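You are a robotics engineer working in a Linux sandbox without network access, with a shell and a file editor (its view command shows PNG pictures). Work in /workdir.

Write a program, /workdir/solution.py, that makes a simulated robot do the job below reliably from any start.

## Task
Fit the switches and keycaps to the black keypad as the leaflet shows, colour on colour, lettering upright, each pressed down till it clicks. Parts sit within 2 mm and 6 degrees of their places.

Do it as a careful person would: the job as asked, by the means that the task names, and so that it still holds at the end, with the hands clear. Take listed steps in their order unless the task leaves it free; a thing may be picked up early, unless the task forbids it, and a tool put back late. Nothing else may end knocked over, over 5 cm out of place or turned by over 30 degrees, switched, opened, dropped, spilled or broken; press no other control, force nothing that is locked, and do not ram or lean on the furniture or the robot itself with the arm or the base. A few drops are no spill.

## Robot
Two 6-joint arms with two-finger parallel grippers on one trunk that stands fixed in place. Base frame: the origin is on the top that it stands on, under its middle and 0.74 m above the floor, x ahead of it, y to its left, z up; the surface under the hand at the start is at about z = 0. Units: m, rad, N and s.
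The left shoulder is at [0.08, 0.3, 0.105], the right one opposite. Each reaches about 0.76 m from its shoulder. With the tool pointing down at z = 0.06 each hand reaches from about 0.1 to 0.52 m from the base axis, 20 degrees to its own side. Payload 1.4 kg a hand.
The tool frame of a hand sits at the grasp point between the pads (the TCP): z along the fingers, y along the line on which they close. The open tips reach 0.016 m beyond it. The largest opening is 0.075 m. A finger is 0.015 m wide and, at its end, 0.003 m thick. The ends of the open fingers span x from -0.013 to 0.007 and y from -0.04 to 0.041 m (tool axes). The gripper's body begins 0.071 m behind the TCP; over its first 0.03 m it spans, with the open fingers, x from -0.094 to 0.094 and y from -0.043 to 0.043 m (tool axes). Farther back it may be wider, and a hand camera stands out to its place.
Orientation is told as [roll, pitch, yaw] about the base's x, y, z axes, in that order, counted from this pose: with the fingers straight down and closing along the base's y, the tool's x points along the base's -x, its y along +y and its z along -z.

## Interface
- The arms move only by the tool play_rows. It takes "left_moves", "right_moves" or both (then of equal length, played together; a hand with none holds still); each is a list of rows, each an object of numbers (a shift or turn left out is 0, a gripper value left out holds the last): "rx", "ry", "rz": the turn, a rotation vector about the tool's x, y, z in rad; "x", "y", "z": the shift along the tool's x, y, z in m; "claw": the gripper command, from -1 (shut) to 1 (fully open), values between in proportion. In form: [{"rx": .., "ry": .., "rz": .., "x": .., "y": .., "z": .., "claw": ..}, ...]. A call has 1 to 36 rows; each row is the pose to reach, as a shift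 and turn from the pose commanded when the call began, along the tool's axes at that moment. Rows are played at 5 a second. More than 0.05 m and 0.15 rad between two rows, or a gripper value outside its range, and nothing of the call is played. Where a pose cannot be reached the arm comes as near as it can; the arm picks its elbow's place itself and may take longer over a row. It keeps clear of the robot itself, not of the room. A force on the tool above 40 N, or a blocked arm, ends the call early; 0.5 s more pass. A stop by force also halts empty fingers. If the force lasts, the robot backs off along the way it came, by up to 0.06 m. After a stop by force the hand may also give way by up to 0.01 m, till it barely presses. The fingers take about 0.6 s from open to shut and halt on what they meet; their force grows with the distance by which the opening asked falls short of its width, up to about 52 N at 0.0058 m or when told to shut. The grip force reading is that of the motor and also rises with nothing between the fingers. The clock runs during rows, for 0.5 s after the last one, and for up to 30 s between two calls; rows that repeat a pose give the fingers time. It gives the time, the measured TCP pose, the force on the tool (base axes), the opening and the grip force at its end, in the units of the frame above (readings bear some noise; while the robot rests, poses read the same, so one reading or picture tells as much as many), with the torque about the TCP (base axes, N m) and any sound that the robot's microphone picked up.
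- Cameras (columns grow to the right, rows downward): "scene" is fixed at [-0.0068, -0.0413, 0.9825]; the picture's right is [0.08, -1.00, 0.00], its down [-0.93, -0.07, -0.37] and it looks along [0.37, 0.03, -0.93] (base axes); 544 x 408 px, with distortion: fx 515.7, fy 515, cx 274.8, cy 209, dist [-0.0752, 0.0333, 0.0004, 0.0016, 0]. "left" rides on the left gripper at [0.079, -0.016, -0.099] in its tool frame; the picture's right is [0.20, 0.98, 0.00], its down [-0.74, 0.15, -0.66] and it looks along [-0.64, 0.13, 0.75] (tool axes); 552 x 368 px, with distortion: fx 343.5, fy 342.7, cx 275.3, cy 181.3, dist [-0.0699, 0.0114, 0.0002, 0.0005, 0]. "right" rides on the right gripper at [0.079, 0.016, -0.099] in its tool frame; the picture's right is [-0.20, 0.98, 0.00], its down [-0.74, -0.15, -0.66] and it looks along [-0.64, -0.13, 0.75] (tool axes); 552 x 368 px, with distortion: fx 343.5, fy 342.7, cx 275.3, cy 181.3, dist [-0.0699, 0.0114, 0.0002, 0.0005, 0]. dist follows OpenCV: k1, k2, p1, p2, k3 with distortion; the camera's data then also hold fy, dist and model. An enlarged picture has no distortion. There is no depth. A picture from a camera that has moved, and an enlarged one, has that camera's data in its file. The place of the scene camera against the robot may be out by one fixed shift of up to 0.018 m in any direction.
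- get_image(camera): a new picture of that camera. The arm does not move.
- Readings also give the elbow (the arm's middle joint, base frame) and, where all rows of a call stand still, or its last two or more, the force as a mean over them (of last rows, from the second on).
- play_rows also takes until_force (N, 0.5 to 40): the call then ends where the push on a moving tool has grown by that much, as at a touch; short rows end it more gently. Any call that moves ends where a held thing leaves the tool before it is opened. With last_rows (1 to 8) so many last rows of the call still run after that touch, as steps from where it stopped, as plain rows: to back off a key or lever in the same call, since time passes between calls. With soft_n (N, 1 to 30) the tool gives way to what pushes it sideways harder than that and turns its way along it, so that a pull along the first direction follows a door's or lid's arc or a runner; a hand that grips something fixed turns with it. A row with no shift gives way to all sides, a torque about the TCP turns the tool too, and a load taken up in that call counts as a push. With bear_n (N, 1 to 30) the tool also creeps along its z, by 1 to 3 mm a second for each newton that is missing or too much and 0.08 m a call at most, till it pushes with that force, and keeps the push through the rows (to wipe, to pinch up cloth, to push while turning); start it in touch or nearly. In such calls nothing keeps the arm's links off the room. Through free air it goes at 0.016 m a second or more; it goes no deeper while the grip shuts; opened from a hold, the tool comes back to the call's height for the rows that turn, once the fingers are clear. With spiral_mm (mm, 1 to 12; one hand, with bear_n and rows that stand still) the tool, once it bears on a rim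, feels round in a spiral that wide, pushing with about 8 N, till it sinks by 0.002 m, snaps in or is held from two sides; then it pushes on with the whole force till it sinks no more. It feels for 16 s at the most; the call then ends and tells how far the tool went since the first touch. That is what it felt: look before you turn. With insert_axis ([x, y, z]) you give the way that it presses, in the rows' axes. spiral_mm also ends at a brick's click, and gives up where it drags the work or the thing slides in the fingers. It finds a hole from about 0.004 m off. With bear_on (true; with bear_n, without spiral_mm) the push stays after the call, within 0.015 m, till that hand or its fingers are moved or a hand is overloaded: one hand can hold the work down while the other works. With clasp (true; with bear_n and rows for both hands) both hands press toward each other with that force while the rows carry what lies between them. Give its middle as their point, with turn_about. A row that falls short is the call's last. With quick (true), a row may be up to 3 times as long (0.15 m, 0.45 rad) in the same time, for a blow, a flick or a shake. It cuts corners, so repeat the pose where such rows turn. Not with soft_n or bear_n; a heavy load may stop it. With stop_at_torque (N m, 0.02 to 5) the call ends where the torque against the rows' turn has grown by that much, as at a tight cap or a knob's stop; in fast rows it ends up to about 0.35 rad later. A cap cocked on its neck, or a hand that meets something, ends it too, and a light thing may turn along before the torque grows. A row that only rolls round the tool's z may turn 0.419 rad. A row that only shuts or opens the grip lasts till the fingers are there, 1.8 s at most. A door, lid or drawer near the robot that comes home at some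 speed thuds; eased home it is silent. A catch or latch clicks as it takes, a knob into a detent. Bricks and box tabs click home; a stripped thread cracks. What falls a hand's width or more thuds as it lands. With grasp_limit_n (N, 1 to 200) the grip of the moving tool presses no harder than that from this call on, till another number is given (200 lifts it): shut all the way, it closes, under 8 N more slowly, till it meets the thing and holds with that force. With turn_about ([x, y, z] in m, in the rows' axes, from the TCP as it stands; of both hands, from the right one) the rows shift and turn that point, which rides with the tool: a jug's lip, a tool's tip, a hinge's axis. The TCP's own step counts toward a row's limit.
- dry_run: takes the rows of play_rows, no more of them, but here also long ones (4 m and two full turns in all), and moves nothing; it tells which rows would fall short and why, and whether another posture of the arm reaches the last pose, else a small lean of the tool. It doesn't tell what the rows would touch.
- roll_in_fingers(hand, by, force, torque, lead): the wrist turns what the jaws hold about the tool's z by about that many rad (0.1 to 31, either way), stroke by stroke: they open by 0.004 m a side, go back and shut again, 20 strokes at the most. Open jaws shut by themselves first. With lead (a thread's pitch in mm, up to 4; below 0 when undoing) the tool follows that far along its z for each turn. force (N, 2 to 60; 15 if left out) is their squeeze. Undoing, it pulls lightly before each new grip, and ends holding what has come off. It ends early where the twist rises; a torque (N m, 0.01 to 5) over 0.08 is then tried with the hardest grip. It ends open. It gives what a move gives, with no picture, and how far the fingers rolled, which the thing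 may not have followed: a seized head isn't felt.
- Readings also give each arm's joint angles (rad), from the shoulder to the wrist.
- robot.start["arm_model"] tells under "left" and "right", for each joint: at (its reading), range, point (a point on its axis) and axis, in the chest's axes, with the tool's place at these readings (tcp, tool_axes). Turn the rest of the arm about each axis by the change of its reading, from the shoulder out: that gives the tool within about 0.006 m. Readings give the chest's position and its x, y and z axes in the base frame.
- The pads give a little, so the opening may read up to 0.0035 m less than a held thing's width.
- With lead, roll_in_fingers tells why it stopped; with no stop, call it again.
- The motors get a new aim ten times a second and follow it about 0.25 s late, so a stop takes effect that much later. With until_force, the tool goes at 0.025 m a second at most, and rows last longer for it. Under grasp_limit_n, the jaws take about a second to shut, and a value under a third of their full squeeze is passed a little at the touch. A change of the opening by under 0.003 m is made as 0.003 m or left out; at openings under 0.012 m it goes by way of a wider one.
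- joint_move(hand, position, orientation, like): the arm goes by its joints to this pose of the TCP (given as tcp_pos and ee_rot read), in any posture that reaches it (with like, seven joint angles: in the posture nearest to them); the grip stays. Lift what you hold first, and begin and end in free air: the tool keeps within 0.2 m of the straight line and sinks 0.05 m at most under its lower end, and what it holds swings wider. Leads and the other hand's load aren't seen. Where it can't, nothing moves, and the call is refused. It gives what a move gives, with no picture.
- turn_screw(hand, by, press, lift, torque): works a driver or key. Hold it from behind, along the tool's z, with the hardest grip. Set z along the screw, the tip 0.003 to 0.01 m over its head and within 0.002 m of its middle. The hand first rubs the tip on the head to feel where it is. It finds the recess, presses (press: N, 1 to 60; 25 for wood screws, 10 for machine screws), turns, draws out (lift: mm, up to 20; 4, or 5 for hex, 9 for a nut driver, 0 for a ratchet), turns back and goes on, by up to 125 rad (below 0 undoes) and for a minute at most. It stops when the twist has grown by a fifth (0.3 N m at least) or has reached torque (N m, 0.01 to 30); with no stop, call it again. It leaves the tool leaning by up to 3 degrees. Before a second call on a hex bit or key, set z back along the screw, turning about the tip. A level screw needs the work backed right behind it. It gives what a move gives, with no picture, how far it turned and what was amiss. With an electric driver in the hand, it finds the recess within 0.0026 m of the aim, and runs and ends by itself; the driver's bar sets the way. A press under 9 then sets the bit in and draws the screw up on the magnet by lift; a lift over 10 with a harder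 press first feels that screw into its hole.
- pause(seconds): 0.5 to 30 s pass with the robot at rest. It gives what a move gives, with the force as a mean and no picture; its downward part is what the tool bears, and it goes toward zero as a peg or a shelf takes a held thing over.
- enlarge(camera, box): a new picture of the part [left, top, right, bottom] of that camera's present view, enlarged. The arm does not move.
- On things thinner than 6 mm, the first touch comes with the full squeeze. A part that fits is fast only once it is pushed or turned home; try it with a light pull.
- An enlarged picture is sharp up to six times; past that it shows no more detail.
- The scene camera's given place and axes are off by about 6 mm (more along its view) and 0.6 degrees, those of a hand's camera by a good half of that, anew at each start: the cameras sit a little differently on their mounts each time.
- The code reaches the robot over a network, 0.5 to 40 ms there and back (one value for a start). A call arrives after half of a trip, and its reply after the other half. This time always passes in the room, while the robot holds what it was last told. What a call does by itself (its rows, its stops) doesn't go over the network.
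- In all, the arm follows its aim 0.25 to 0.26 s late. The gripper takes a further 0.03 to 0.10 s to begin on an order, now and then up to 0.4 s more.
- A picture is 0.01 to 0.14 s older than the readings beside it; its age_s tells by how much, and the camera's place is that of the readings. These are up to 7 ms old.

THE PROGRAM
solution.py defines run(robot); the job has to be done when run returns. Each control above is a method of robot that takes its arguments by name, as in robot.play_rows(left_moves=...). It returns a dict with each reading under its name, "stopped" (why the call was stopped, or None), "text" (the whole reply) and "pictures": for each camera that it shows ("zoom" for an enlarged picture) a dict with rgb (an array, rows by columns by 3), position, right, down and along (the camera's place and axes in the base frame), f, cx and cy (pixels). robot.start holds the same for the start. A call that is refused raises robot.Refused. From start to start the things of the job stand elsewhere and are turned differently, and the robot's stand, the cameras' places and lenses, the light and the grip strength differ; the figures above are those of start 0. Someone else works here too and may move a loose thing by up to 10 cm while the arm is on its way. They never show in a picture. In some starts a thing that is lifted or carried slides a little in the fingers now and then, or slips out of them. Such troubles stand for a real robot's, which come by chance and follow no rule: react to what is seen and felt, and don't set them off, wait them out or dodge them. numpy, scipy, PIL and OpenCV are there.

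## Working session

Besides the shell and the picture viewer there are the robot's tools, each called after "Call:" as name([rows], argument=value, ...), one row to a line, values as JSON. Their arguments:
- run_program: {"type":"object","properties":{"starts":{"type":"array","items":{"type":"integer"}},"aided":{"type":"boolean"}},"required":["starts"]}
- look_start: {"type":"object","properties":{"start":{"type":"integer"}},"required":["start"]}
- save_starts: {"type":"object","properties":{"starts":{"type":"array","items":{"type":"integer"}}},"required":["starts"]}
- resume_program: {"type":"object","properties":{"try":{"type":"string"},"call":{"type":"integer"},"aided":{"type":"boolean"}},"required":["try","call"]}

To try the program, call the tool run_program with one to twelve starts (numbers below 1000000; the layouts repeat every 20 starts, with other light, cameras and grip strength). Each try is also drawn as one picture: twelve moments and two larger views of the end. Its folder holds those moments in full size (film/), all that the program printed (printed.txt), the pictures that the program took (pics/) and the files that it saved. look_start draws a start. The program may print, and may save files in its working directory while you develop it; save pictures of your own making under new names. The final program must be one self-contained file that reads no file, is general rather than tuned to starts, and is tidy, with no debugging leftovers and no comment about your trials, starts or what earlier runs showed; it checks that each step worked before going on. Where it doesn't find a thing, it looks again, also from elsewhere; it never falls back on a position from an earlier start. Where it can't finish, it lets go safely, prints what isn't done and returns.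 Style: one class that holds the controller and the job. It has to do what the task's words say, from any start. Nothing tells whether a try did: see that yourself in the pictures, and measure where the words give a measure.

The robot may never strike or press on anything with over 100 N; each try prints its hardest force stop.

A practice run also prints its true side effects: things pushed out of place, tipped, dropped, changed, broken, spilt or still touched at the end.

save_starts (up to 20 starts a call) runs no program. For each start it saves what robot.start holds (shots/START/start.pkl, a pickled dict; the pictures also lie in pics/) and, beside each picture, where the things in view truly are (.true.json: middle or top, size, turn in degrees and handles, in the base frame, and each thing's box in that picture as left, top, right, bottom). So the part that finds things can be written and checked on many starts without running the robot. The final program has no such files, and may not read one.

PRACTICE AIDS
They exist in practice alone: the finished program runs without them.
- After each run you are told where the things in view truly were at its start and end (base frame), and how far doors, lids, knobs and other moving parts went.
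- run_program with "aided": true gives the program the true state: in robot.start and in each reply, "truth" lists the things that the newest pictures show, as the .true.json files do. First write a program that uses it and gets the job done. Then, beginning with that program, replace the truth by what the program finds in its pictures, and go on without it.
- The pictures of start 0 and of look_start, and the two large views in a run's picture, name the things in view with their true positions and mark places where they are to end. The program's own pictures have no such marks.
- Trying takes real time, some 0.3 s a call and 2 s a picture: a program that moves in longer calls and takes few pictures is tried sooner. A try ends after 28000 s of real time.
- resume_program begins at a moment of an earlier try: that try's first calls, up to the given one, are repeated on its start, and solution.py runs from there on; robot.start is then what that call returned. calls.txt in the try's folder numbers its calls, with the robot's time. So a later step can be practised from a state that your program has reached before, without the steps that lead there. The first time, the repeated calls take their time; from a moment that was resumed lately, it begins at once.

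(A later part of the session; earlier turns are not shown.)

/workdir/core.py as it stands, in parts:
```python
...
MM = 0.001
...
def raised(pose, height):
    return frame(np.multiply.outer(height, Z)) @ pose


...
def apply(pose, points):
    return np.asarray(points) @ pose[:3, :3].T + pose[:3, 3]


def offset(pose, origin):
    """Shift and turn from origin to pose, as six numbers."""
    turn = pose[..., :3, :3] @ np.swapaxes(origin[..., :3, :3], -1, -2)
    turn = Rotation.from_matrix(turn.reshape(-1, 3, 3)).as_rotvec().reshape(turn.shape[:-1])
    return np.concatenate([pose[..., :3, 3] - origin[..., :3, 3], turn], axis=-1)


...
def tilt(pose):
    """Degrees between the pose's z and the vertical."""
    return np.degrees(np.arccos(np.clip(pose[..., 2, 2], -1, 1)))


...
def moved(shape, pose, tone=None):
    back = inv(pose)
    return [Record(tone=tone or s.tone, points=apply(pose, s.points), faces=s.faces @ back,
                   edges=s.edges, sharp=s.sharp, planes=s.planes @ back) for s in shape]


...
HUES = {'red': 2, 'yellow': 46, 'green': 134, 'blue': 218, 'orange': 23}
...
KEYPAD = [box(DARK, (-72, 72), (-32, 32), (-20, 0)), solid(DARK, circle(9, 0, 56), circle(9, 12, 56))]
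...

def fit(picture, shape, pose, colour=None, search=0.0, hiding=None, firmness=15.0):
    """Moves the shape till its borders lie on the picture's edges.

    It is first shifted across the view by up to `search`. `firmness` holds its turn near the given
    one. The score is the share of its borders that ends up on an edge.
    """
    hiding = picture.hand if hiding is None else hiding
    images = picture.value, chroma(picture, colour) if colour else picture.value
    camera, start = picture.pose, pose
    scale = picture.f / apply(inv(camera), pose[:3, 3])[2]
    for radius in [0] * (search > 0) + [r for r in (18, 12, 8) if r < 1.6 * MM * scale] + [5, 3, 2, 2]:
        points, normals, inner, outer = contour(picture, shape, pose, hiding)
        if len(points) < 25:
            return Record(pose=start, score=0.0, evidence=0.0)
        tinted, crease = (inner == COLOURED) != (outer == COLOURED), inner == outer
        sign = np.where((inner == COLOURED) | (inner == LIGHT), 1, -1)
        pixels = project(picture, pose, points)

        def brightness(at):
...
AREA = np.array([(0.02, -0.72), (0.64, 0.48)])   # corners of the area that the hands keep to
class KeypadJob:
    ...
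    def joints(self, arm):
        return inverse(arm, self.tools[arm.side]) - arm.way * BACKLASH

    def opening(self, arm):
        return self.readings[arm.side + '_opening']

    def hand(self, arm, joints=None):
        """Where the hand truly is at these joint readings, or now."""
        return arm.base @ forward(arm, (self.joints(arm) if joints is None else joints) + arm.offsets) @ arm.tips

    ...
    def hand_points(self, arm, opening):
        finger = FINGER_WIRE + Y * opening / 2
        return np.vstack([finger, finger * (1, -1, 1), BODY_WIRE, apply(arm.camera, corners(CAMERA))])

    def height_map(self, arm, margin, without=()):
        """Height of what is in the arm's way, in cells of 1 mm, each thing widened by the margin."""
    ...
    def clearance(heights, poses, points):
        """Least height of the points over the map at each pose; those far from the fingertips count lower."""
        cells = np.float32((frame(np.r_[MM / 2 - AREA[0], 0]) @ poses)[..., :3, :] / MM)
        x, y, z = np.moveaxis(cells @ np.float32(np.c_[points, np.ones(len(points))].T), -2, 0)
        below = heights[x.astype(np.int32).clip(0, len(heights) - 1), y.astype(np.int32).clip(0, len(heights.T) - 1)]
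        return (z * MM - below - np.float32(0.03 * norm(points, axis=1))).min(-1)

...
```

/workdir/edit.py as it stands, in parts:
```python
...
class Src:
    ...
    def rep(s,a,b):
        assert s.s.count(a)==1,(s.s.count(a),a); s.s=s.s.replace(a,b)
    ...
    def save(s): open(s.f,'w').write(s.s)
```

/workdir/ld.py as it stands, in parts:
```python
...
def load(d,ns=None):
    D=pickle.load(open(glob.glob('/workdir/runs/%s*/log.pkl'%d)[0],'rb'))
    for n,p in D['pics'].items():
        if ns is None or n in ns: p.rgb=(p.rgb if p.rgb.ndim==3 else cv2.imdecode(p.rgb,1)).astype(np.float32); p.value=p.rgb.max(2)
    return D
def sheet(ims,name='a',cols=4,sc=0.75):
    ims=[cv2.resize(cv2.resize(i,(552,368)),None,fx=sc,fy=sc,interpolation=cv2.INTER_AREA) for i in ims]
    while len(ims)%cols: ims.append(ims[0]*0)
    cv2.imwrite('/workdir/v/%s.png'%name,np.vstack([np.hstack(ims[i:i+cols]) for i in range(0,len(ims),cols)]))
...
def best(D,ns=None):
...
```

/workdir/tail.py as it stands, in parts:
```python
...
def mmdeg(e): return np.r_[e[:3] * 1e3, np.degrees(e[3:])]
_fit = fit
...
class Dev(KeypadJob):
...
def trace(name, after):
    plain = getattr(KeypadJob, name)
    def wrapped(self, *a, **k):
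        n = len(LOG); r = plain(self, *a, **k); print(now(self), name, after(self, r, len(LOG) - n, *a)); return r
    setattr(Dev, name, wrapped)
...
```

View /workdir/v/a.png

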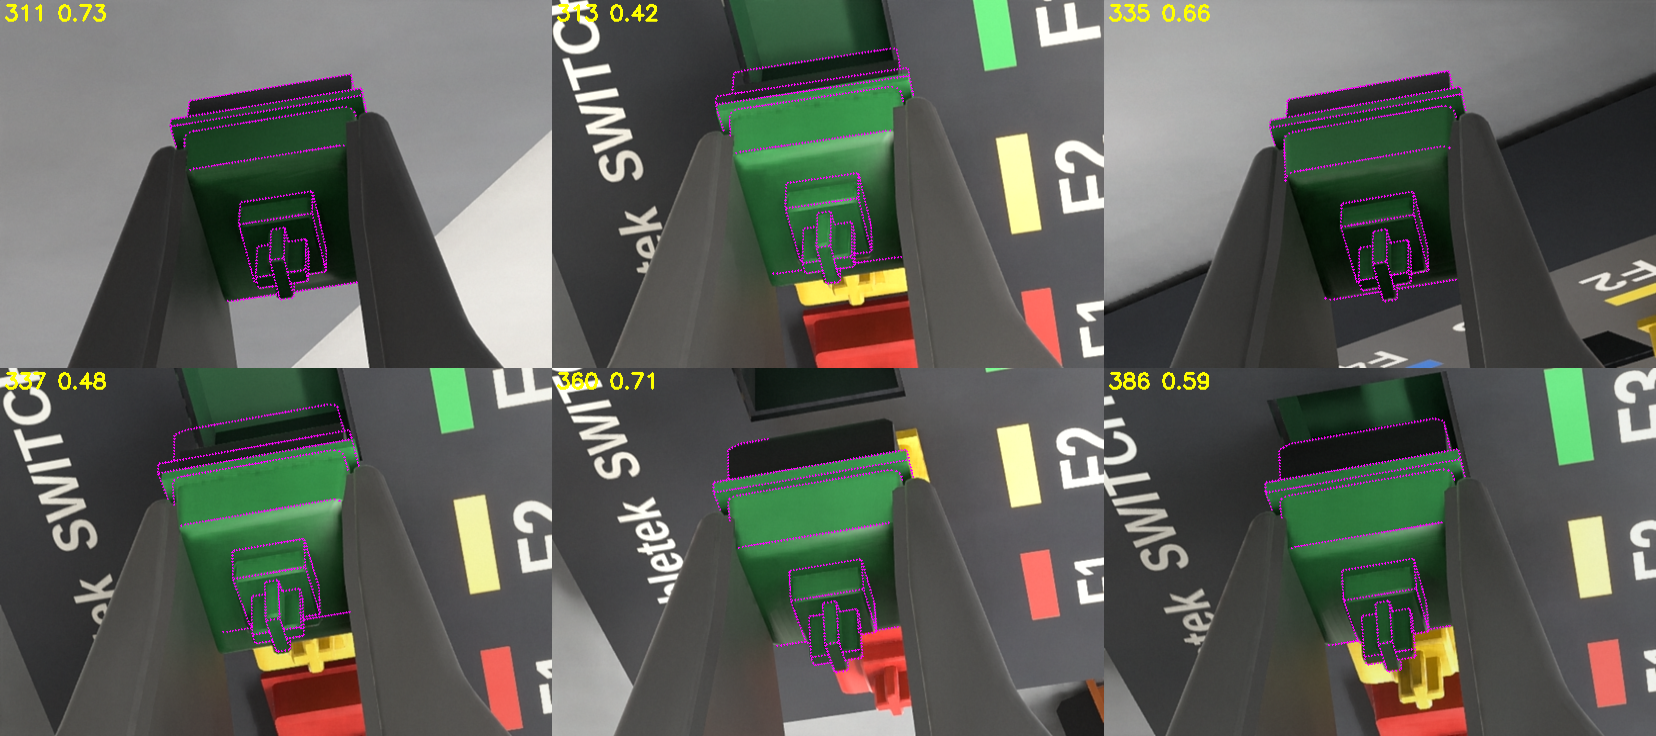

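```bash
cd /workdir && export OMP_NUM_THREADS=1 && cat t2.py; cat edit.py; cat > t9.py <<'E'
exec(open('ld.py').read())
import __main__, solution
D = load('030_start5', [313, 337, 386, 400])
for n in [313, 337, 386, 400]:
    fs = [f for f in D['fits'] if f[0] == n]
    _, shape, pose, colour, k, r = fs[0]
    p = D['pics'][n]
    print(n, k.keys(), [round(f[5].score, 2) for f in fs])
    for search in (0, 0.002, 0.005):
        r = _fit(p, shape, pose, colour, search=search, hiding=k['hiding'])
        r2 = _fit(p, shape, r.pose, colour, hiding=k['hiding'])
        print('  ', search, round(r.score, 2), round(r2.score, 2), mmdeg(offset(r.pose, pose)))
E
python t9.py
```

```text
exec(open('ld.py').read())
def revive(d):
    D=load(d,[]); job=Dev.__new__(Dev); vars(job).update(D['state']); job.readings={}
    for l in D['log']: job.readings.update(l['reply'])
    return D,job
if __name__=='__main__':
  for d,side in (('024_start3',1),('024_start4',1),('024_start6',1),('024_start5',0)):
    D,job=revive(d); arm=job.arms[side]
    q=job.joints(arm); H=job.hand(arm); print(d,'q',q,'hand',H[:3,3],'tilt',180-tilt(H),'open',job.opening(arm))
    heights=job.height_map(arm,12*MM); pts=job.hand_points(arm,job.opening(arm))
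    lifts = np.outer(np.arange(0, 0.7, 0.1), -np.eye(6)[1])
    print(' at start',job.clearance(heights,job.hand(arm,q+lifts),pts), 'min x',apply(H,pts)[:,0].min(),'max y',apply(H,pts)[:,1].max())
    path=np.linspace(q,arm.park,12)
    print(job.clearance(heights,job.hand(arm,path[:,None]+lifts),pts).max(1))
import re
class Src:
    def __init__(s,f='core.py'): s.f=f; s.s=open(f).read()
    def rep(s,a,b):
        assert s.s.count(a)==1,(s.s.count(a),a); s.s=s.s.replace(a,b)
    def method(s,name,new):
        m=re.search(r'\n    def %s\(.*?(?=\n\n    (def |# ---|@static)|\n\n\n|\n*\Z)'%name,s.s,re.S); assert m,name
        s.s=s.s[:m.start()]+('\n'+new.strip('\n') if new else '')+s.s[m.end()+(0 if new else 1):]
    def function(s,name,new):
        m=re.search(r'\ndef %s\(.*?(?=\n\n\n|\n*\Z)'%name,s.s,re.S); assert m,name
        s.s=s.s[:m.start()]+'\n'+new.strip('\n')+s.s[m.end():]
    def save(s): open(s.f,'w').write(s.s)
313 dict_keys(['search', 'hiding']) [np.float64(0.42), np.float64(0.42), np.float64(0.41), np.float64(0.42), np.float64(0.42), np.float64(0.41), np.float64(0.38), np.float64(0.37), np.float64(0.42), np.float64(0.41), np.float64(0.24), np.float64(0.21), np.float64(0.42), np.float64(0.42), np.float64(0.29), np.float64(0.29), np.float64(0.26), np.float64(0.28)]
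   0 0.42 0.41 [ 0.01 -0.68 -0.85 -6.06  0.83 -0.5 ]
   0.002 0.42 0.41 [ 0.01 -0.68 -0.85 -6.06  0.83 -0.5 ]
   0.005 0.42 0.41 [ 0.01 -0.69 -0.84 -6.05  0.82 -0.51]
337 dict_keys(['search', 'hiding']) [np.float64(0.4), np.float64(0.4), np.float64(0.4), np.float64(0.41), np.float64(0.4), np.float64(0.41), np.float64(0.36), np.float64(0.34), np.float64(0.4), np.float64(0.4), np.float64(0.23), np.float64(0.24), np.float64(0.48), np.float64(0.4), np.float64(0.32), np.float64(0.32), np.float64(0.31), np.float64(0.31)]
   0 0.4 0.4 [-0.05 -0.13 -1.66 -6.2   1.86  1.23]
   0.002 0.4 0.4 [-0.05 -0.13 -1.66 -6.2   1.86  1.23]
   0.005 0.4 0.4 [-0.05 -0.12 -1.68 -6.21  1.89  1.24]
386 dict_keys(['search', 'hiding']) [np.float64(0.58), np.float64(0.58), np.float64(0.3), np.float64(0.59), np.float64(0.58), np.float64(0.58), np.float64(0.3), np.float64(0.32), np.float64(0.59), np.float64(0.58), np.float64(0.34), np.float64(0.4), np.float64(0.45), np.float64(0.45), np.float64(0.28), np.float64(0.29), np.float64(0.45), np.float64(0.45)]
   0 0.58 0.59 [-0.03 -0.09 -0.02 -0.57  0.2   0.29]
   0.002 0.58 0.59 [-0.03 -0.09 -0.02 -0.57  0.2   0.29]
   0.005 0.58 0.59 [-0.03 -0.09 -0.02 -0.57  0.2   0.29]
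400 dict_keys(['search', 'hiding']) [np.float64(0.39), np.float64(0.39), np.float64(0.54), np.float64(0.39), np.float64(0.4), np.float64(0.4), np.float64(0.32), np.float64(0.31), np.float64(0.41), np.float64(0.39), np.float64(0.38), np.float64(0.41), np.float64(0.42), np.float64(0.38), np.float64(0.44), np.float64(0.32), np.float64(0.35), np.float64(0.27)]
   0 0.4 0.4 [ 0.03 -2.95  0.87 -8.38 -1.02 -1.07]
   0.002 0.4 0.4 [ 0.03 -2.95  0.87 -8.38 -1.02 -1.07]
   0.005 0.4 0.39 [ 0.03 -2.91  0.83 -8.39 -1.08 -1.23]
```

```bash
cd /workdir && export OMP_NUM_THREADS=1 && cat > t9.py <<'E'
exec(open('ld.py').read())
import __main__, solution
rows = []
for run in ['030_start5', '030_start3', '030_start4', '030_start6', '030_start13', '030_start14', '030_start15', '030_start16']:
    ns = [int(l.split('#')[1].split()[0]) for l in open('runs/%s/trace.txt' % run) if 'measure_held' in l and 'open 1' in l and float(l.split('open ')[1].split()[0]) < 16]
    ns = [n for n in ns if n < 395 or run != '030_start5']
    D = load(run, ns); K = D['state']['site']
    done = set()
    for n in ns:
        fs = [f for f in D['fits'] if f[0] == n]
        _, shape, pose, colour, k, r = fs[0]
        if len(shape) != 7 or abs(apply(inv(K), pose[:3, 3])[1]) > 0.01 or abs(apply(inv(K), pose[:3, 3])[0]) > 0.06: continue
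        p = D['pics'][n]; T = [t for t in D['log'][n-1]['reply']['truth'] if t['name'] == colour + ' key switch']
        out = []
        for sh, hid in ((shape, k['hiding']), (shape, k['hiding'] + moved(KEYPAD[:1], raised(K, -0.003))), (shape[2:], k['hiding'] + moved(shape[:2], pose))):
            r = _fit(p, sh, pose, colour, search=0.005, hiding=hid)
            r2 = _fit(p, sh, r.pose, colour, hiding=hid)
            r = max(r, r2, key=lambda r: r.score)
            out.append(np.r_[r.score, norm(offset(r.pose, pose)[:3]) * 1e3, np.degrees(norm(offset(r.pose, pose)[3:])), tilt(r.pose) - T[0]['tilt']])
        rows.append((run, n, colour, np.array(out)))
for c in HUES:
    a = np.array([r[3] for r in rows if r[2] == c]); print(c, len(a))
    for v in range(3): print('   score pct', np.percentile(a[:, v, 0], [0, 10, 50]), 'shift', np.percentile(a[:, v, 1], [50, 90, 100]), 'turn', np.percentile(a[:, v, 2], [50, 90, 100]), 'tilt err', np.percentile(abs(a[:, v, 3]), [50, 90, 100]))
for r in rows:
    if r[3][:, 0].min() < 0.52: print(r[:3], r[3].ravel())
E
time python t9.py
```

```text
red 51
   score pct [0.44 0.67 0.72] shift [0.08 0.49 5.39] turn [0.18 0.81 5.07] tilt err [0.3  0.68 3.61]
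   score pct [0.7  0.72 0.76] shift [0.13 0.46 0.87] turn [0.28 0.81 1.63] tilt err [0.19 0.62 0.9 ]
   score pct [0.7  0.72 0.76] shift [0.13 0.46 0.87] turn [0.28 0.81 1.63] tilt err [0.19 0.62 0.9 ]
yellow 44
   score pct [0.65 0.66 0.69] shift [0.11 0.62 1.27] turn [0.24 0.69 1.03] tilt err [0.25 0.65 0.9 ]
   score pct [0.51 0.53 0.73] shift [0.18 1.58 1.78] turn [0.36 9.14 9.56] tilt err [0.28 7.04 7.42]
   score pct [0.51 0.53 0.73] shift [0.18 1.58 1.79] turn [0.37 9.17 9.56] tilt err [0.28 7.11 7.42]
green 45
   score pct [0.4  0.62 0.7 ] shift [0.11 0.44 3.26] turn [0.27 1.1  6.66] tilt err [0.42 1.01 5.62]
   score pct [0.25 0.64 0.74] shift [ 0.09  0.48 10.95] turn [0.32 1.04 6.86] tilt err [0.4  0.89 3.21]
   score pct [0.25 0.64 0.74] shift [ 0.09  0.48 10.95] turn [0.34 1.05 6.86] tilt err [0.38 0.9  3.23]
blue 32
   score pct [0.41 0.68 0.73] shift [0.09 0.87 2.46] turn [0.17 1.12 8.69] tilt err [0.28 0.65 7.64]
   score pct [0.7  0.72 0.76] shift [0.09 0.32 2.23] turn [0.27 0.87 1.61] tilt err [0.29 0.55 0.76]
   score pct [0.7  0.72 0.76] shift [0.09 0.32 2.19] turn [0.27 0.87 1.61] tilt err [0.29 0.55 0.76]
orange 34
   score pct [0.51 0.69 0.75] shift [0.07 0.36 0.79] turn [0.23 0.58 1.4 ] tilt err [0.32 0.6  0.84]
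   score pct [0.69 0.75 0.77] shift [0.09 0.38 0.78] turn [0.27 0.63 1.32] tilt err [0.35 0.64 0.87]
   score pct [0.69 0.75 0.77] shift [0.09 0.37 0.78] turn [0.27 0.63 1.32] tilt err [0.35 0.64 0.87]
('030_start5', 313, 'green') [ 0.42  1.09  6.13  4.96  0.66  0.63  0.34 -0.62  0.66  0.63  0.34 -0.62]
('030_start5', 337, 'green') [ 0.4   1.73  6.66  5.62  0.67  0.15  0.39 -0.56  0.67  0.15  0.36 -0.58]
('030_start5', 371, 'green') [ 0.67  0.17  0.09  0.63  0.28 10.67  6.86  1.77  0.28 10.71  6.86  1.79]
('030_start5', 375, 'green') [ 0.66  0.1   0.13  0.74  0.25 10.95  6.75  3.21  0.25 10.95  6.75  3.23]
('030_start3', 461, 'orange') [0.51 0.69 1.4  0.04 0.76 0.31 0.98 0.44 0.76 0.31 0.98 0.44]
('030_start6', 368, 'blue') [ 0.41  1.06  2.77  0.61  0.74  1.15  1.61 -0.37  0.73  1.15  1.61 -0.37]
('030_start13', 138, 'red') [ 0.44  5.39  5.07  3.61  0.7   0.21  1.03 -0.11  0.7   0.21  1.12 -0.04]
('030_start16', 306, 'yellow') [0.66 0.05 0.16 0.9  0.51 1.59 9.41 6.82 0.51 1.58 9.42 6.83]
('030_start16', 327, 'yellow') [0.68 0.06 0.33 0.74 0.51 1.72 9.56 7.42 0.51 1.72 9.56 7.42]
('030_start16', 331, 'yellow') [0.65 0.24 0.22 0.46 0.52 1.78 9.16 7.05 0.51 1.79 9.17 7.06]
real	2m55.603s
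user	2m51.781s
sys	0m2.404s
```

```bash
cd /workdir && export OMP_NUM_THREADS=1 && python - <<'E'
exec(open('edit.py').read()); S=Src()
S.rep("def fit(picture, shape, pose, colour=None, search=0.0, hiding=None, firmness=15.0):", "def fit(picture, shape, pose, colour=None, search=0.0, hiding=None, firmness=15.0, reach=1.6 * MM):")
S.rep("""    It is first shifted across the view by up to `search`. `firmness` holds its turn near the given
    one. The score is the share of its borders that ends up on an edge.""", """    It is first shifted across the view by up to `search`, then drawn to edges within `reach`.
    `firmness` holds its turn near the given one. The score is the share of its borders on an edge.""")
S.rep("if r < 1.6 * MM * scale]", "if r < reach * scale]")
S.save()
s = open('t9.py').read()
a = s.index("        for sh, hid in"); b = s.index("        rows.append")
s = s[:a] + """        hid = k['hiding'] + moved(KEYPAD[:1], raised(K, -0.003))
        r0 = _fit(p, shape, pose, colour, hiding=hid, reach=0)
        r1 = _fit(p, shape, pose, colour, search=0.005, hiding=hid, reach=0.0008)
        r2 = max(r0, r1, key=lambda r: r.score)
        for r in (r0, r1, r2):
            out.append(np.r_[r.score, norm(offset(r.pose, pose)[:3]) * 1e3, np.degrees(norm(offset(r.pose, pose)[3:])), tilt(r.pose) - T[0]['tilt']])
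""" + s[b:].replace('0.52', '0.6')
open('t9.py', 'w').write(s)
E
time python t9.py
```

```text
red 51
   score pct [0.71 0.72 0.75] shift [0.13 0.46 0.87] turn [0.26 0.67 1.5 ] tilt err [0.26 0.61 0.83]
   score pct [0.71 0.72 0.76] shift [0.13 0.45 0.87] turn [0.28 0.73 1.61] tilt err [0.23 0.61 0.89]
   score pct [0.71 0.73 0.76] shift [0.13 0.45 0.87] turn [0.28 0.67 1.5 ] tilt err [0.26 0.63 0.89]
yellow 44
   score pct [0.67 0.69 0.73] shift [0.12 0.57 1.22] turn [0.26 0.6  0.98] tilt err [0.25 0.71 0.85]
   score pct [0.67 0.69 0.73] shift [0.12 0.63 1.22] turn [0.26 0.7  0.98] tilt err [0.22 0.69 0.86]
   score pct [0.67 0.69 0.73] shift [0.12 0.63 1.22] turn [0.26 0.69 0.98] tilt err [0.23 0.69 0.85]
green 45
   score pct [0.6  0.64 0.74] shift [0.09 0.3  0.63] turn [0.3  0.54 0.86] tilt err [0.44 0.8  1.17]
   score pct [0.36 0.64 0.74] shift [0.09 0.35 6.2 ] turn [0.31 0.79 5.72] tilt err [0.36 0.83 2.15]
   score pct [0.61 0.64 0.75] shift [0.08 0.3  0.63] turn [0.3  0.53 1.07] tilt err [0.36 0.83 1.17]
blue 32
   score pct [0.28 0.72 0.76] shift [0.08 0.32 1.36] turn [0.27 0.85 2.24] tilt err [0.29 0.5  1.2 ]
   score pct [0.7  0.73 0.76] shift [0.08 0.32 2.22] turn [0.26 0.86 1.61] tilt err [0.29 0.55 0.7 ]
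   score pct [0.7  0.73 0.76] shift [0.08 0.32 2.22] turn [0.27 0.84 1.61] tilt err [0.29 0.48 0.59]
orange 34
   score pct [0.69 0.75 0.77] shift [0.09 0.32 0.78] turn [0.26 0.57 1.21] tilt err [0.32 0.68 0.87]
   score pct [0.69 0.75 0.77] shift [0.09 0.38 0.78] turn [0.25 0.62 1.27] tilt err [0.34 0.65 0.87]
   score pct [0.69 0.75 0.77] shift [0.09 0.38 0.78] turn [0.25 0.6  1.21] tilt err [0.32 0.65 0.87]
('030_start5', 371, 'green') [0.63 0.32 0.28 0.87 0.42 6.2  5.72 1.01 0.63 0.32 0.28 0.87]
('030_start5', 375, 'green') [0.63 0.09 0.36 0.91 0.36 6.12 5.22 2.15 0.63 0.09 0.36 0.91]
('030_start14', 365, 'blue') [0.28 1.36 2.24 1.2  0.78 2.22 0.91 0.29 0.78 2.22 0.91 0.29]
real	0m47.649s
user	0m45.553s
sys	0m1.926s
```

```bash
cd /workdir && export OMP_NUM_THREADS=1 && cat > t10.py <<'E'
exec(open('ld.py').read())
import __main__, solution
for run, n, m, side in (('030_start16', 155, 155, 1), ('030_start3', 371, 371, 0), ('030_start6', 612, 612, 0)):
    D = load(run, []); job = Dev.__new__(Dev); vars(job).update(pickle.loads(D['snaps'][n])); job.readings = {}
    later = pickle.loads([v for k, v in D['snaps'].items() if k > n][0])
    for l in D['log'][:m]: job.readings.update(l['reply'])
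    arm = job.arms[side]; start, goal = job.joints(arm), job.setbacks[-1].joints
    print(run, 'start', start, job.hand(arm)[:3, 3], 'goal', goal, job.hand(arm, goal)[:3, 3], job.hand(arm, goal)[:3, 2])
    heights = np.maximum(job.height_map(arm, 12 * MM), job.board + 10 * MM); pts = job.hand_points(arm, job.opening(arm))
    lifts = np.outer(np.arange(0, 0.7, 0.02), -np.eye(6)[1])
    for stops in ((start, goal), (start, arm.park, goal)):
        path = np.vstack([np.linspace(a, b, int(abs(b - a).max() / 0.03) + 2) for a, b in zip(stops, stops[1:])])
        c = job.clearance(heights, job.hand(arm, path[:, None] + lifts), pts)
        bad = np.flatnonzero(c.max(1) < 0.009); print('  ', len(path), bad, c.max(1)[bad] * 1e3, c.argmax(1)[bad])
        if len(bad):
            k = bad[len(bad) // 2]; P = apply(job.hand(arm, path[k] + lifts[c[k].argmax()]), pts)
            z = P[:, 2] - heights[tuple(((P[:, :2] - AREA[0]) / MM).astype(int).clip(0, np.array(heights.shape) - 1).T)]
            print('   worst point', P[z.argmin()] * 1e3, pts[z.argmin()] * 1e3)
E
python t10.py
```

```text
030_start16 start [-0.19 -0.07  1.78  1.45  1.57 -0.18] [0.26 0.34 0.14] goal [ 0.21 -0.46  2.61  0.3   1.36 -0.24] [0.32 0.21 0.04] [ 0.56 -0.35 -0.75]
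   40 [18 19 20 21 22 23 24 25 26 27 28 29 30 31 32 33 34] [  6.36   2.35  -1.63  -5.57  -9.47 -13.33 -17.16 -20.94 -24.68 -28.38 -32.05 -35.67 -39.28 -42.91 -46.5  -50.05 -53.57] [34 34 34 34 34 34 34 34 34 34 34 34 34 34 34 34 34]
   worst point [136.57 315.17 170.4 ] [ 112.53   -9.67 -126.4 ]
   42 [20 21 22 23 24 25 26 27 28 29 30 31 32 33 34 35 36] [  6.45   2.46  -1.49  -5.41  -9.29 -13.13 -16.95 -20.72 -24.46 -28.16 -31.82 -35.45 -39.09 -42.72 -46.32 -49.9  -53.43] [34 34 34 34 34 34 34 34 34 34 34 34 34 34 34 34 34]
   worst point [136.53 315.02 170.63] [ 112.53   -9.67 -126.4 ]
030_start3 start [ 0.96 -0.08  2.38  1.04  1.96 -1.15] [ 0.24 -0.24  0.04] goal [ 0.82 -0.5   2.58  0.83  2.29  1.21] [ 0.25 -0.23  0.04] [ 0.62 -0.35 -0.7 ]
   80 [15 16 17 18 19 20 21 22 23 24 25 26 27 28 29 30 31 32 33 34 35 36 37 38 39 40 41 42 43 44 45 46 47 48 49 50 51 52 53 54 55 56 57 58 59 60 61 62 63 64 65] [-14.31 -18.09 -23.79 -27.62 -30.02 -32.39 -34.75 -37.07 -39.36 -41.62 -43.83 -46.   -48.13 -50.21 -52.23 -54.19 -56.1  -57.94 -59.71 -61.41 -63.04 -64.59 -66.08 -67.81
 -69.45 -70.98 -72.41 -73.73 -74.94 -76.04 -77.02 -77.89 -78.64 -79.27 -79.77 -80.27 -81.26 -82.12 -82.86 -83.48 -83.96 -84.32 -84.54 -84.63 -84.58 -84.39 -84.07 -83.62
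 -83.02 -82.28 -56.09] [14 11  5 34 34 34 34 34 34 34 34 34 34 34 34 34 34 34 34 34 34 34 34 34 34 34 34 34 34 34 34 34 34 34 34 34 34 34 34 34 34 34 34 34 34 34 34 34 34 34 34]
   worst point [  81.89 -273.47  123.61] [  95.21   33.9  -114.64]
   87 [60 61 62 63] [ 7.64  4.4   1.08 -2.18] [34 34 34 34]
   worst point [ 107.82 -254.17  195.04] [ 82.88   2.79 -93.48]
030_start6 start [ 0.63 -0.19  2.3   1.01  1.59  0.51] [ 0.19 -0.18  0.04] goal [ 1.29  0.31  1.91  1.13  1.96 -0.78] [ 0.22 -0.09  0.04] [ 0.29 -0.32 -0.9 ]
   45 [ 5  6  7  8  9 10 11 12 13 14 15 16 17 18 19 20] [-13.23 -12.71 -12.09 -11.36 -10.51  -9.55  -8.48  -7.29  -6.    -4.59  -3.07  -1.45   0.11   1.26   2.51   3.88] [34 34 34 34 34 34 34 34 34 34 34 34 34 34 34 34]
   worst point [  93.99 -242.88  187.98] [ 87.4    4.68 -99.65]
   79 [5 6] [2.59 5.99] [34 34]
   worst point [  80.38 -233.46  199.97] [ 87.4    4.68 -99.65]
```

```bash
cd /workdir && for s in 6 13 14 16; do echo "== $s"; awk '/^ *[0-9]+s #/ {t=$1+0; if (t-p>45) print t-p " s before: " substr($0,1,150); p=t}' runs/030_start$s/trace.txt; done; sed -n 1,22p runs/030_start14/trace.txt | cut -c1-150
```

```text
== 6
148 s before:  148s #65  note red switch [268.2 171.4  16.7 102.2 -13.7] gap -2.1  score 0.00 TRUE [0.28, 0.168, 0.013] yaw -15.0 tilt 102
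47 s before:  211s #91  note green switch [233.7 -43.3  44.1 153.4  90.4] gap 0.0  score 0.00 TRUE [0.384, -0.139, 0.013] yaw -91.0 tilt 102
150 s before:  361s #104 note yellow cap [ 324.7 -234.1    8.8    0.5  108. ] gap -1.3 F score 1.00 TRUE [0.328, -0.237, 0.012] yaw 107.0 tilt 0
53 s before:  414s #114 -- advance red switch
98 s before:  568s #147 align 1 tries, left [ 1.   0.2 -0.6  0.3 -0.2 -0.2]
92 s before:  668s #157 align 0 tries, left [-0.9 -0.4  0.5 -0.   0.3 -0. ]
91 s before:  772s #170 align 0 tries, left [ 0.2 -0.2 -0.2 -0.1 -0.1  0.1]
94 s before:  902s #193 align 2 tries, left [-0.3  0.4 -0.2  0.4  0.4 -0.2]
56 s before: 1065s #255 align 0 tries, left [ 0.5 -0.6  0.7 -0.3 -0.1 -0. ]
100 s before: 1261s #309 note green switch [219.6 -88.3  16.5  30.7 -59.7] gap -0.3  score 0.72 TRUE [0.227, -0.091, 0.016] yaw 120.0 tilt 30
== 13
136 s before:  136s #53  note red switch [ 452.    81.8   14.9  101.9 -102.2] gap -3.4  score 0.47 TRUE [0.445, 0.078, 0.013] yaw -102.0 tilt 102
102 s before:  260s #86  note yellow cap [ 348.4 -238.8    7.1    0.4  159.7] gap -1.9 F score 0.99 TRUE [0.342, -0.239, 0.012] yaw 159.0 tilt 0
150 s before:  447s #107 -- advance red switch
64 s before:  538s #122 align 0 tries, left [ 0.4 -0.5 -0.2  0.   0.2 -0.1]
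77 s before:  794s #231 note green switch [ 298.7 -131.6   41.7  163.4   94.1] gap 0.0  score 0.00 TRUE [0.414, -0.027, 0.013] yaw 25.0 tilt 102
91 s before:  885s #240 note green switch [409.7 -34.8  24.1 104.   25.4] gap 0.0  score 0.39 TRUE [0.414, -0.027, 0.013] yaw 25.0 tilt 102
97 s before:  982s #245 note green switch [416.8 -25.6  14.9 102.5  25.1] gap 0.2  score 0.95 TRUE [0.414, -0.027, 0.013] yaw 25.0 tilt 102
== 14
145 s before:  145s #59  note yellow switch [ 312.   243.1   14.4  102.3 -150.4] gap 0.4  score 0.52 TRUE [0.327, 0.234, 0.013] yaw -152.0 tilt 102
166 s before:  328s #93  note green switch [ 234.6 -109.6   44.1  156.8  -68.3] gap 0.0  score 0.00 TRUE [0.349, 0.006, 0.013] yaw -161.0 tilt 102
73 s before:  401s #101 -- advance red switch
160 s before:  601s #125 note red switch [ 300.1 -182.4   14.4  102.6   80.1] gap 0.3  score 0.73 TRUE [0.307, -0.184, 0.013] yaw 79.0 tilt 102
90 s before:  714s #138 align 0 tries, left [-0.   1.6 -0.3 -0.2 -0.2  0.3]
48 s before:  783s #154 align 4 tries, left [-0.3  0.5  0.7  0.2  0.1  0.1]
90 s before: 1020s #239 align 0 tries, left [-0.6 -1.4 -0.1 -0.3  0.1  0.1]
== 16
135 s before:  135s #53  note yellow switch [318.4 212.8  15.4 101.7 146.7] gap -0.7  score 0.72 TRUE [0.314, 0.219, 0.013] yaw 148.0 tilt 102
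81 s before:  231s #90  note green switch [ 239.6 -119.4   42.7  167.4 -115.9] gap 0.0  score 0.00 TRUE [0.431, -0.148, 0.013] yaw 2.0 tilt 102
76 s before:  307s #99  -- advance red switch
93 s before:  578s #190 align 0 tries, left [ 0.7 -0.9  0.2 -0.2  0.2 -0. ]
94 s before:  680s #200 align 0 tries, left [ 0.4 -0.8  0.6  0.2  0.1 -0.1]
110 s before:  803s #218 align 5 tries, left [ 1.  -0.3 -0.  -0.1 -0.2 -0. ]
90 s before:  902s #228 align 0 tries, left [-0.4  0.9  0.5  0.3  0.6  0.2]
97 s before: 1013s #242 align 1 tries, left [-0.5  1.1  0.6  0.3  0.2 -0.2]
   0s #0   -- prepare
 145s #59  note yellow switch [ 312.   243.1   14.4  102.3 -150.4] gap 0.4  score 0.52 TRUE [0.327, 0.234, 0.013] yaw -152.0 tilt 102
 145s #60  note green switch [ 340.2   14.3   14.4  102.2 -159. ] gap -1.6  score 0.33 TRUE [0.349, 0.006, 0.013] yaw -161.0 tilt 102
 145s #61  note green cap [378.3  10.7   6.5   0.2 162.8] gap -3.0 F score 0.92 TRUE [0.387, 0.003, 0.012] yaw 162.0 tilt 0
 145s #62  note orange switch [382.3  61.4  14.5  94.5  10.5] gap -4.1  score 0.00 TRUE [0.394, 0.054, 0.013] yaw 9.0 tilt 102
 162s #72  note red switch [ 303.2 -181.4   14.4  101.9   80.4] gap -2.0  score 0.32 TRUE [0.307, -0.184, 0.013] yaw 79.0 tilt 102
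 162s #73  note red cap [ 419.8 -262.2    6.5    0.5  154.1] gap -2.7 F score 1.00 TRUE [0.419, -0.27, 0.012] yaw 152.0 tilt 0
 162s #74  note yellow cap [ 289.5 -240.7    6.5    0.2  -21.7] gap -3.3 F score 1.00 TRUE [0.29, -0.244, 0.012] yaw -23.0 tilt 0
 162s #75  note blue cap [ 321.1 -280.4    6.5    0.3  102.3] gap -3.5 F score 1.00 TRUE [0.32, -0.284, 0.012] yaw 101.0 tilt 0
 162s #76  note blue switch [ 380.6 -138.8   14.4  102.  -148. ] gap -2.1  score 0.43 TRUE [0.382, -0.148, 0.013] yaw -150.0 tilt 102
 162s #77  note orange cap [ 354.3 -366.     6.5    0.6 -144.3] gap -3.3 F score 1.00 TRUE [0.351, -0.371, 0.012] yaw -147.0 tilt 0
 328s #93  note green switch [ 234.6 -109.6   44.1  156.8  -68.3] gap 0.0  score 0.00 TRUE [0.349, 0.006, 0.013] yaw -161.0 tilt 102
 401s #101 -- advance red switch
 401s #101 choose_grip left at [-0.3  0.   0.2] lean 60 side 0.0 hand tilt 42 yaw -100
trouble: it is no longer where it was
 414s #106 -- advance red switch
 441s #114 note red switch [ 300.3 -180.6   14.4  102.2   80.2] gap -0.1  score 0.43 TRUE [0.307, -0.184, 0.013] yaw 79.0 tilt 102
 441s #115 note green switch [234.7 -60.1  39.9 169.1  58.3] gap 0.0  score 0.00 TRUE [0.349, 0.006, 0.013] yaw -161.0 tilt 102
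 441s #116 note green switch [234.3 -77.9  40.9 169.3 137.8] gap 0.0  score 0.00 TRUE [0.349, 0.006, 0.013] yaw -161.0 tilt 102
 441s #118 note green switch [ 235.1 -112.8   41.8  155.7 -177.3] gap 0.0  score 0.00 TRUE [0.349, 0.006, 0.013] yaw -161.0 tilt 102
 441s #119 note green switch [ 250.8 -128.1   19.5  155.7 -178. ] gap 0.4  score 0.00 TRUE [0.349, 0.006, 0.013] yaw -161.0 tilt 102
 441s #120 note green switch [ 341.2   13.8   14.4  102.1 -159.3] gap -1.0  score 0.60 TRUE [0.349, 0.006, 0.013] yaw -161.0 tilt 102
```

```bash
cd /workdir && export OMP_NUM_THREADS=1 && cat > t10.py <<'E'
exec(open('ld.py').read())
import __main__, solution
ims = []
for run, ns in (('030_start14', [91, 92, 93, 113, 115, 119]), ('030_start16', [90]), ('030_start6', [91]), ('030_start13', [231])):
    D = load(run, ns); ims += best(D, ns)
sheet(ims, cols=3, sc=0.8)
E
python t10.py
```

```text
(no output)
```

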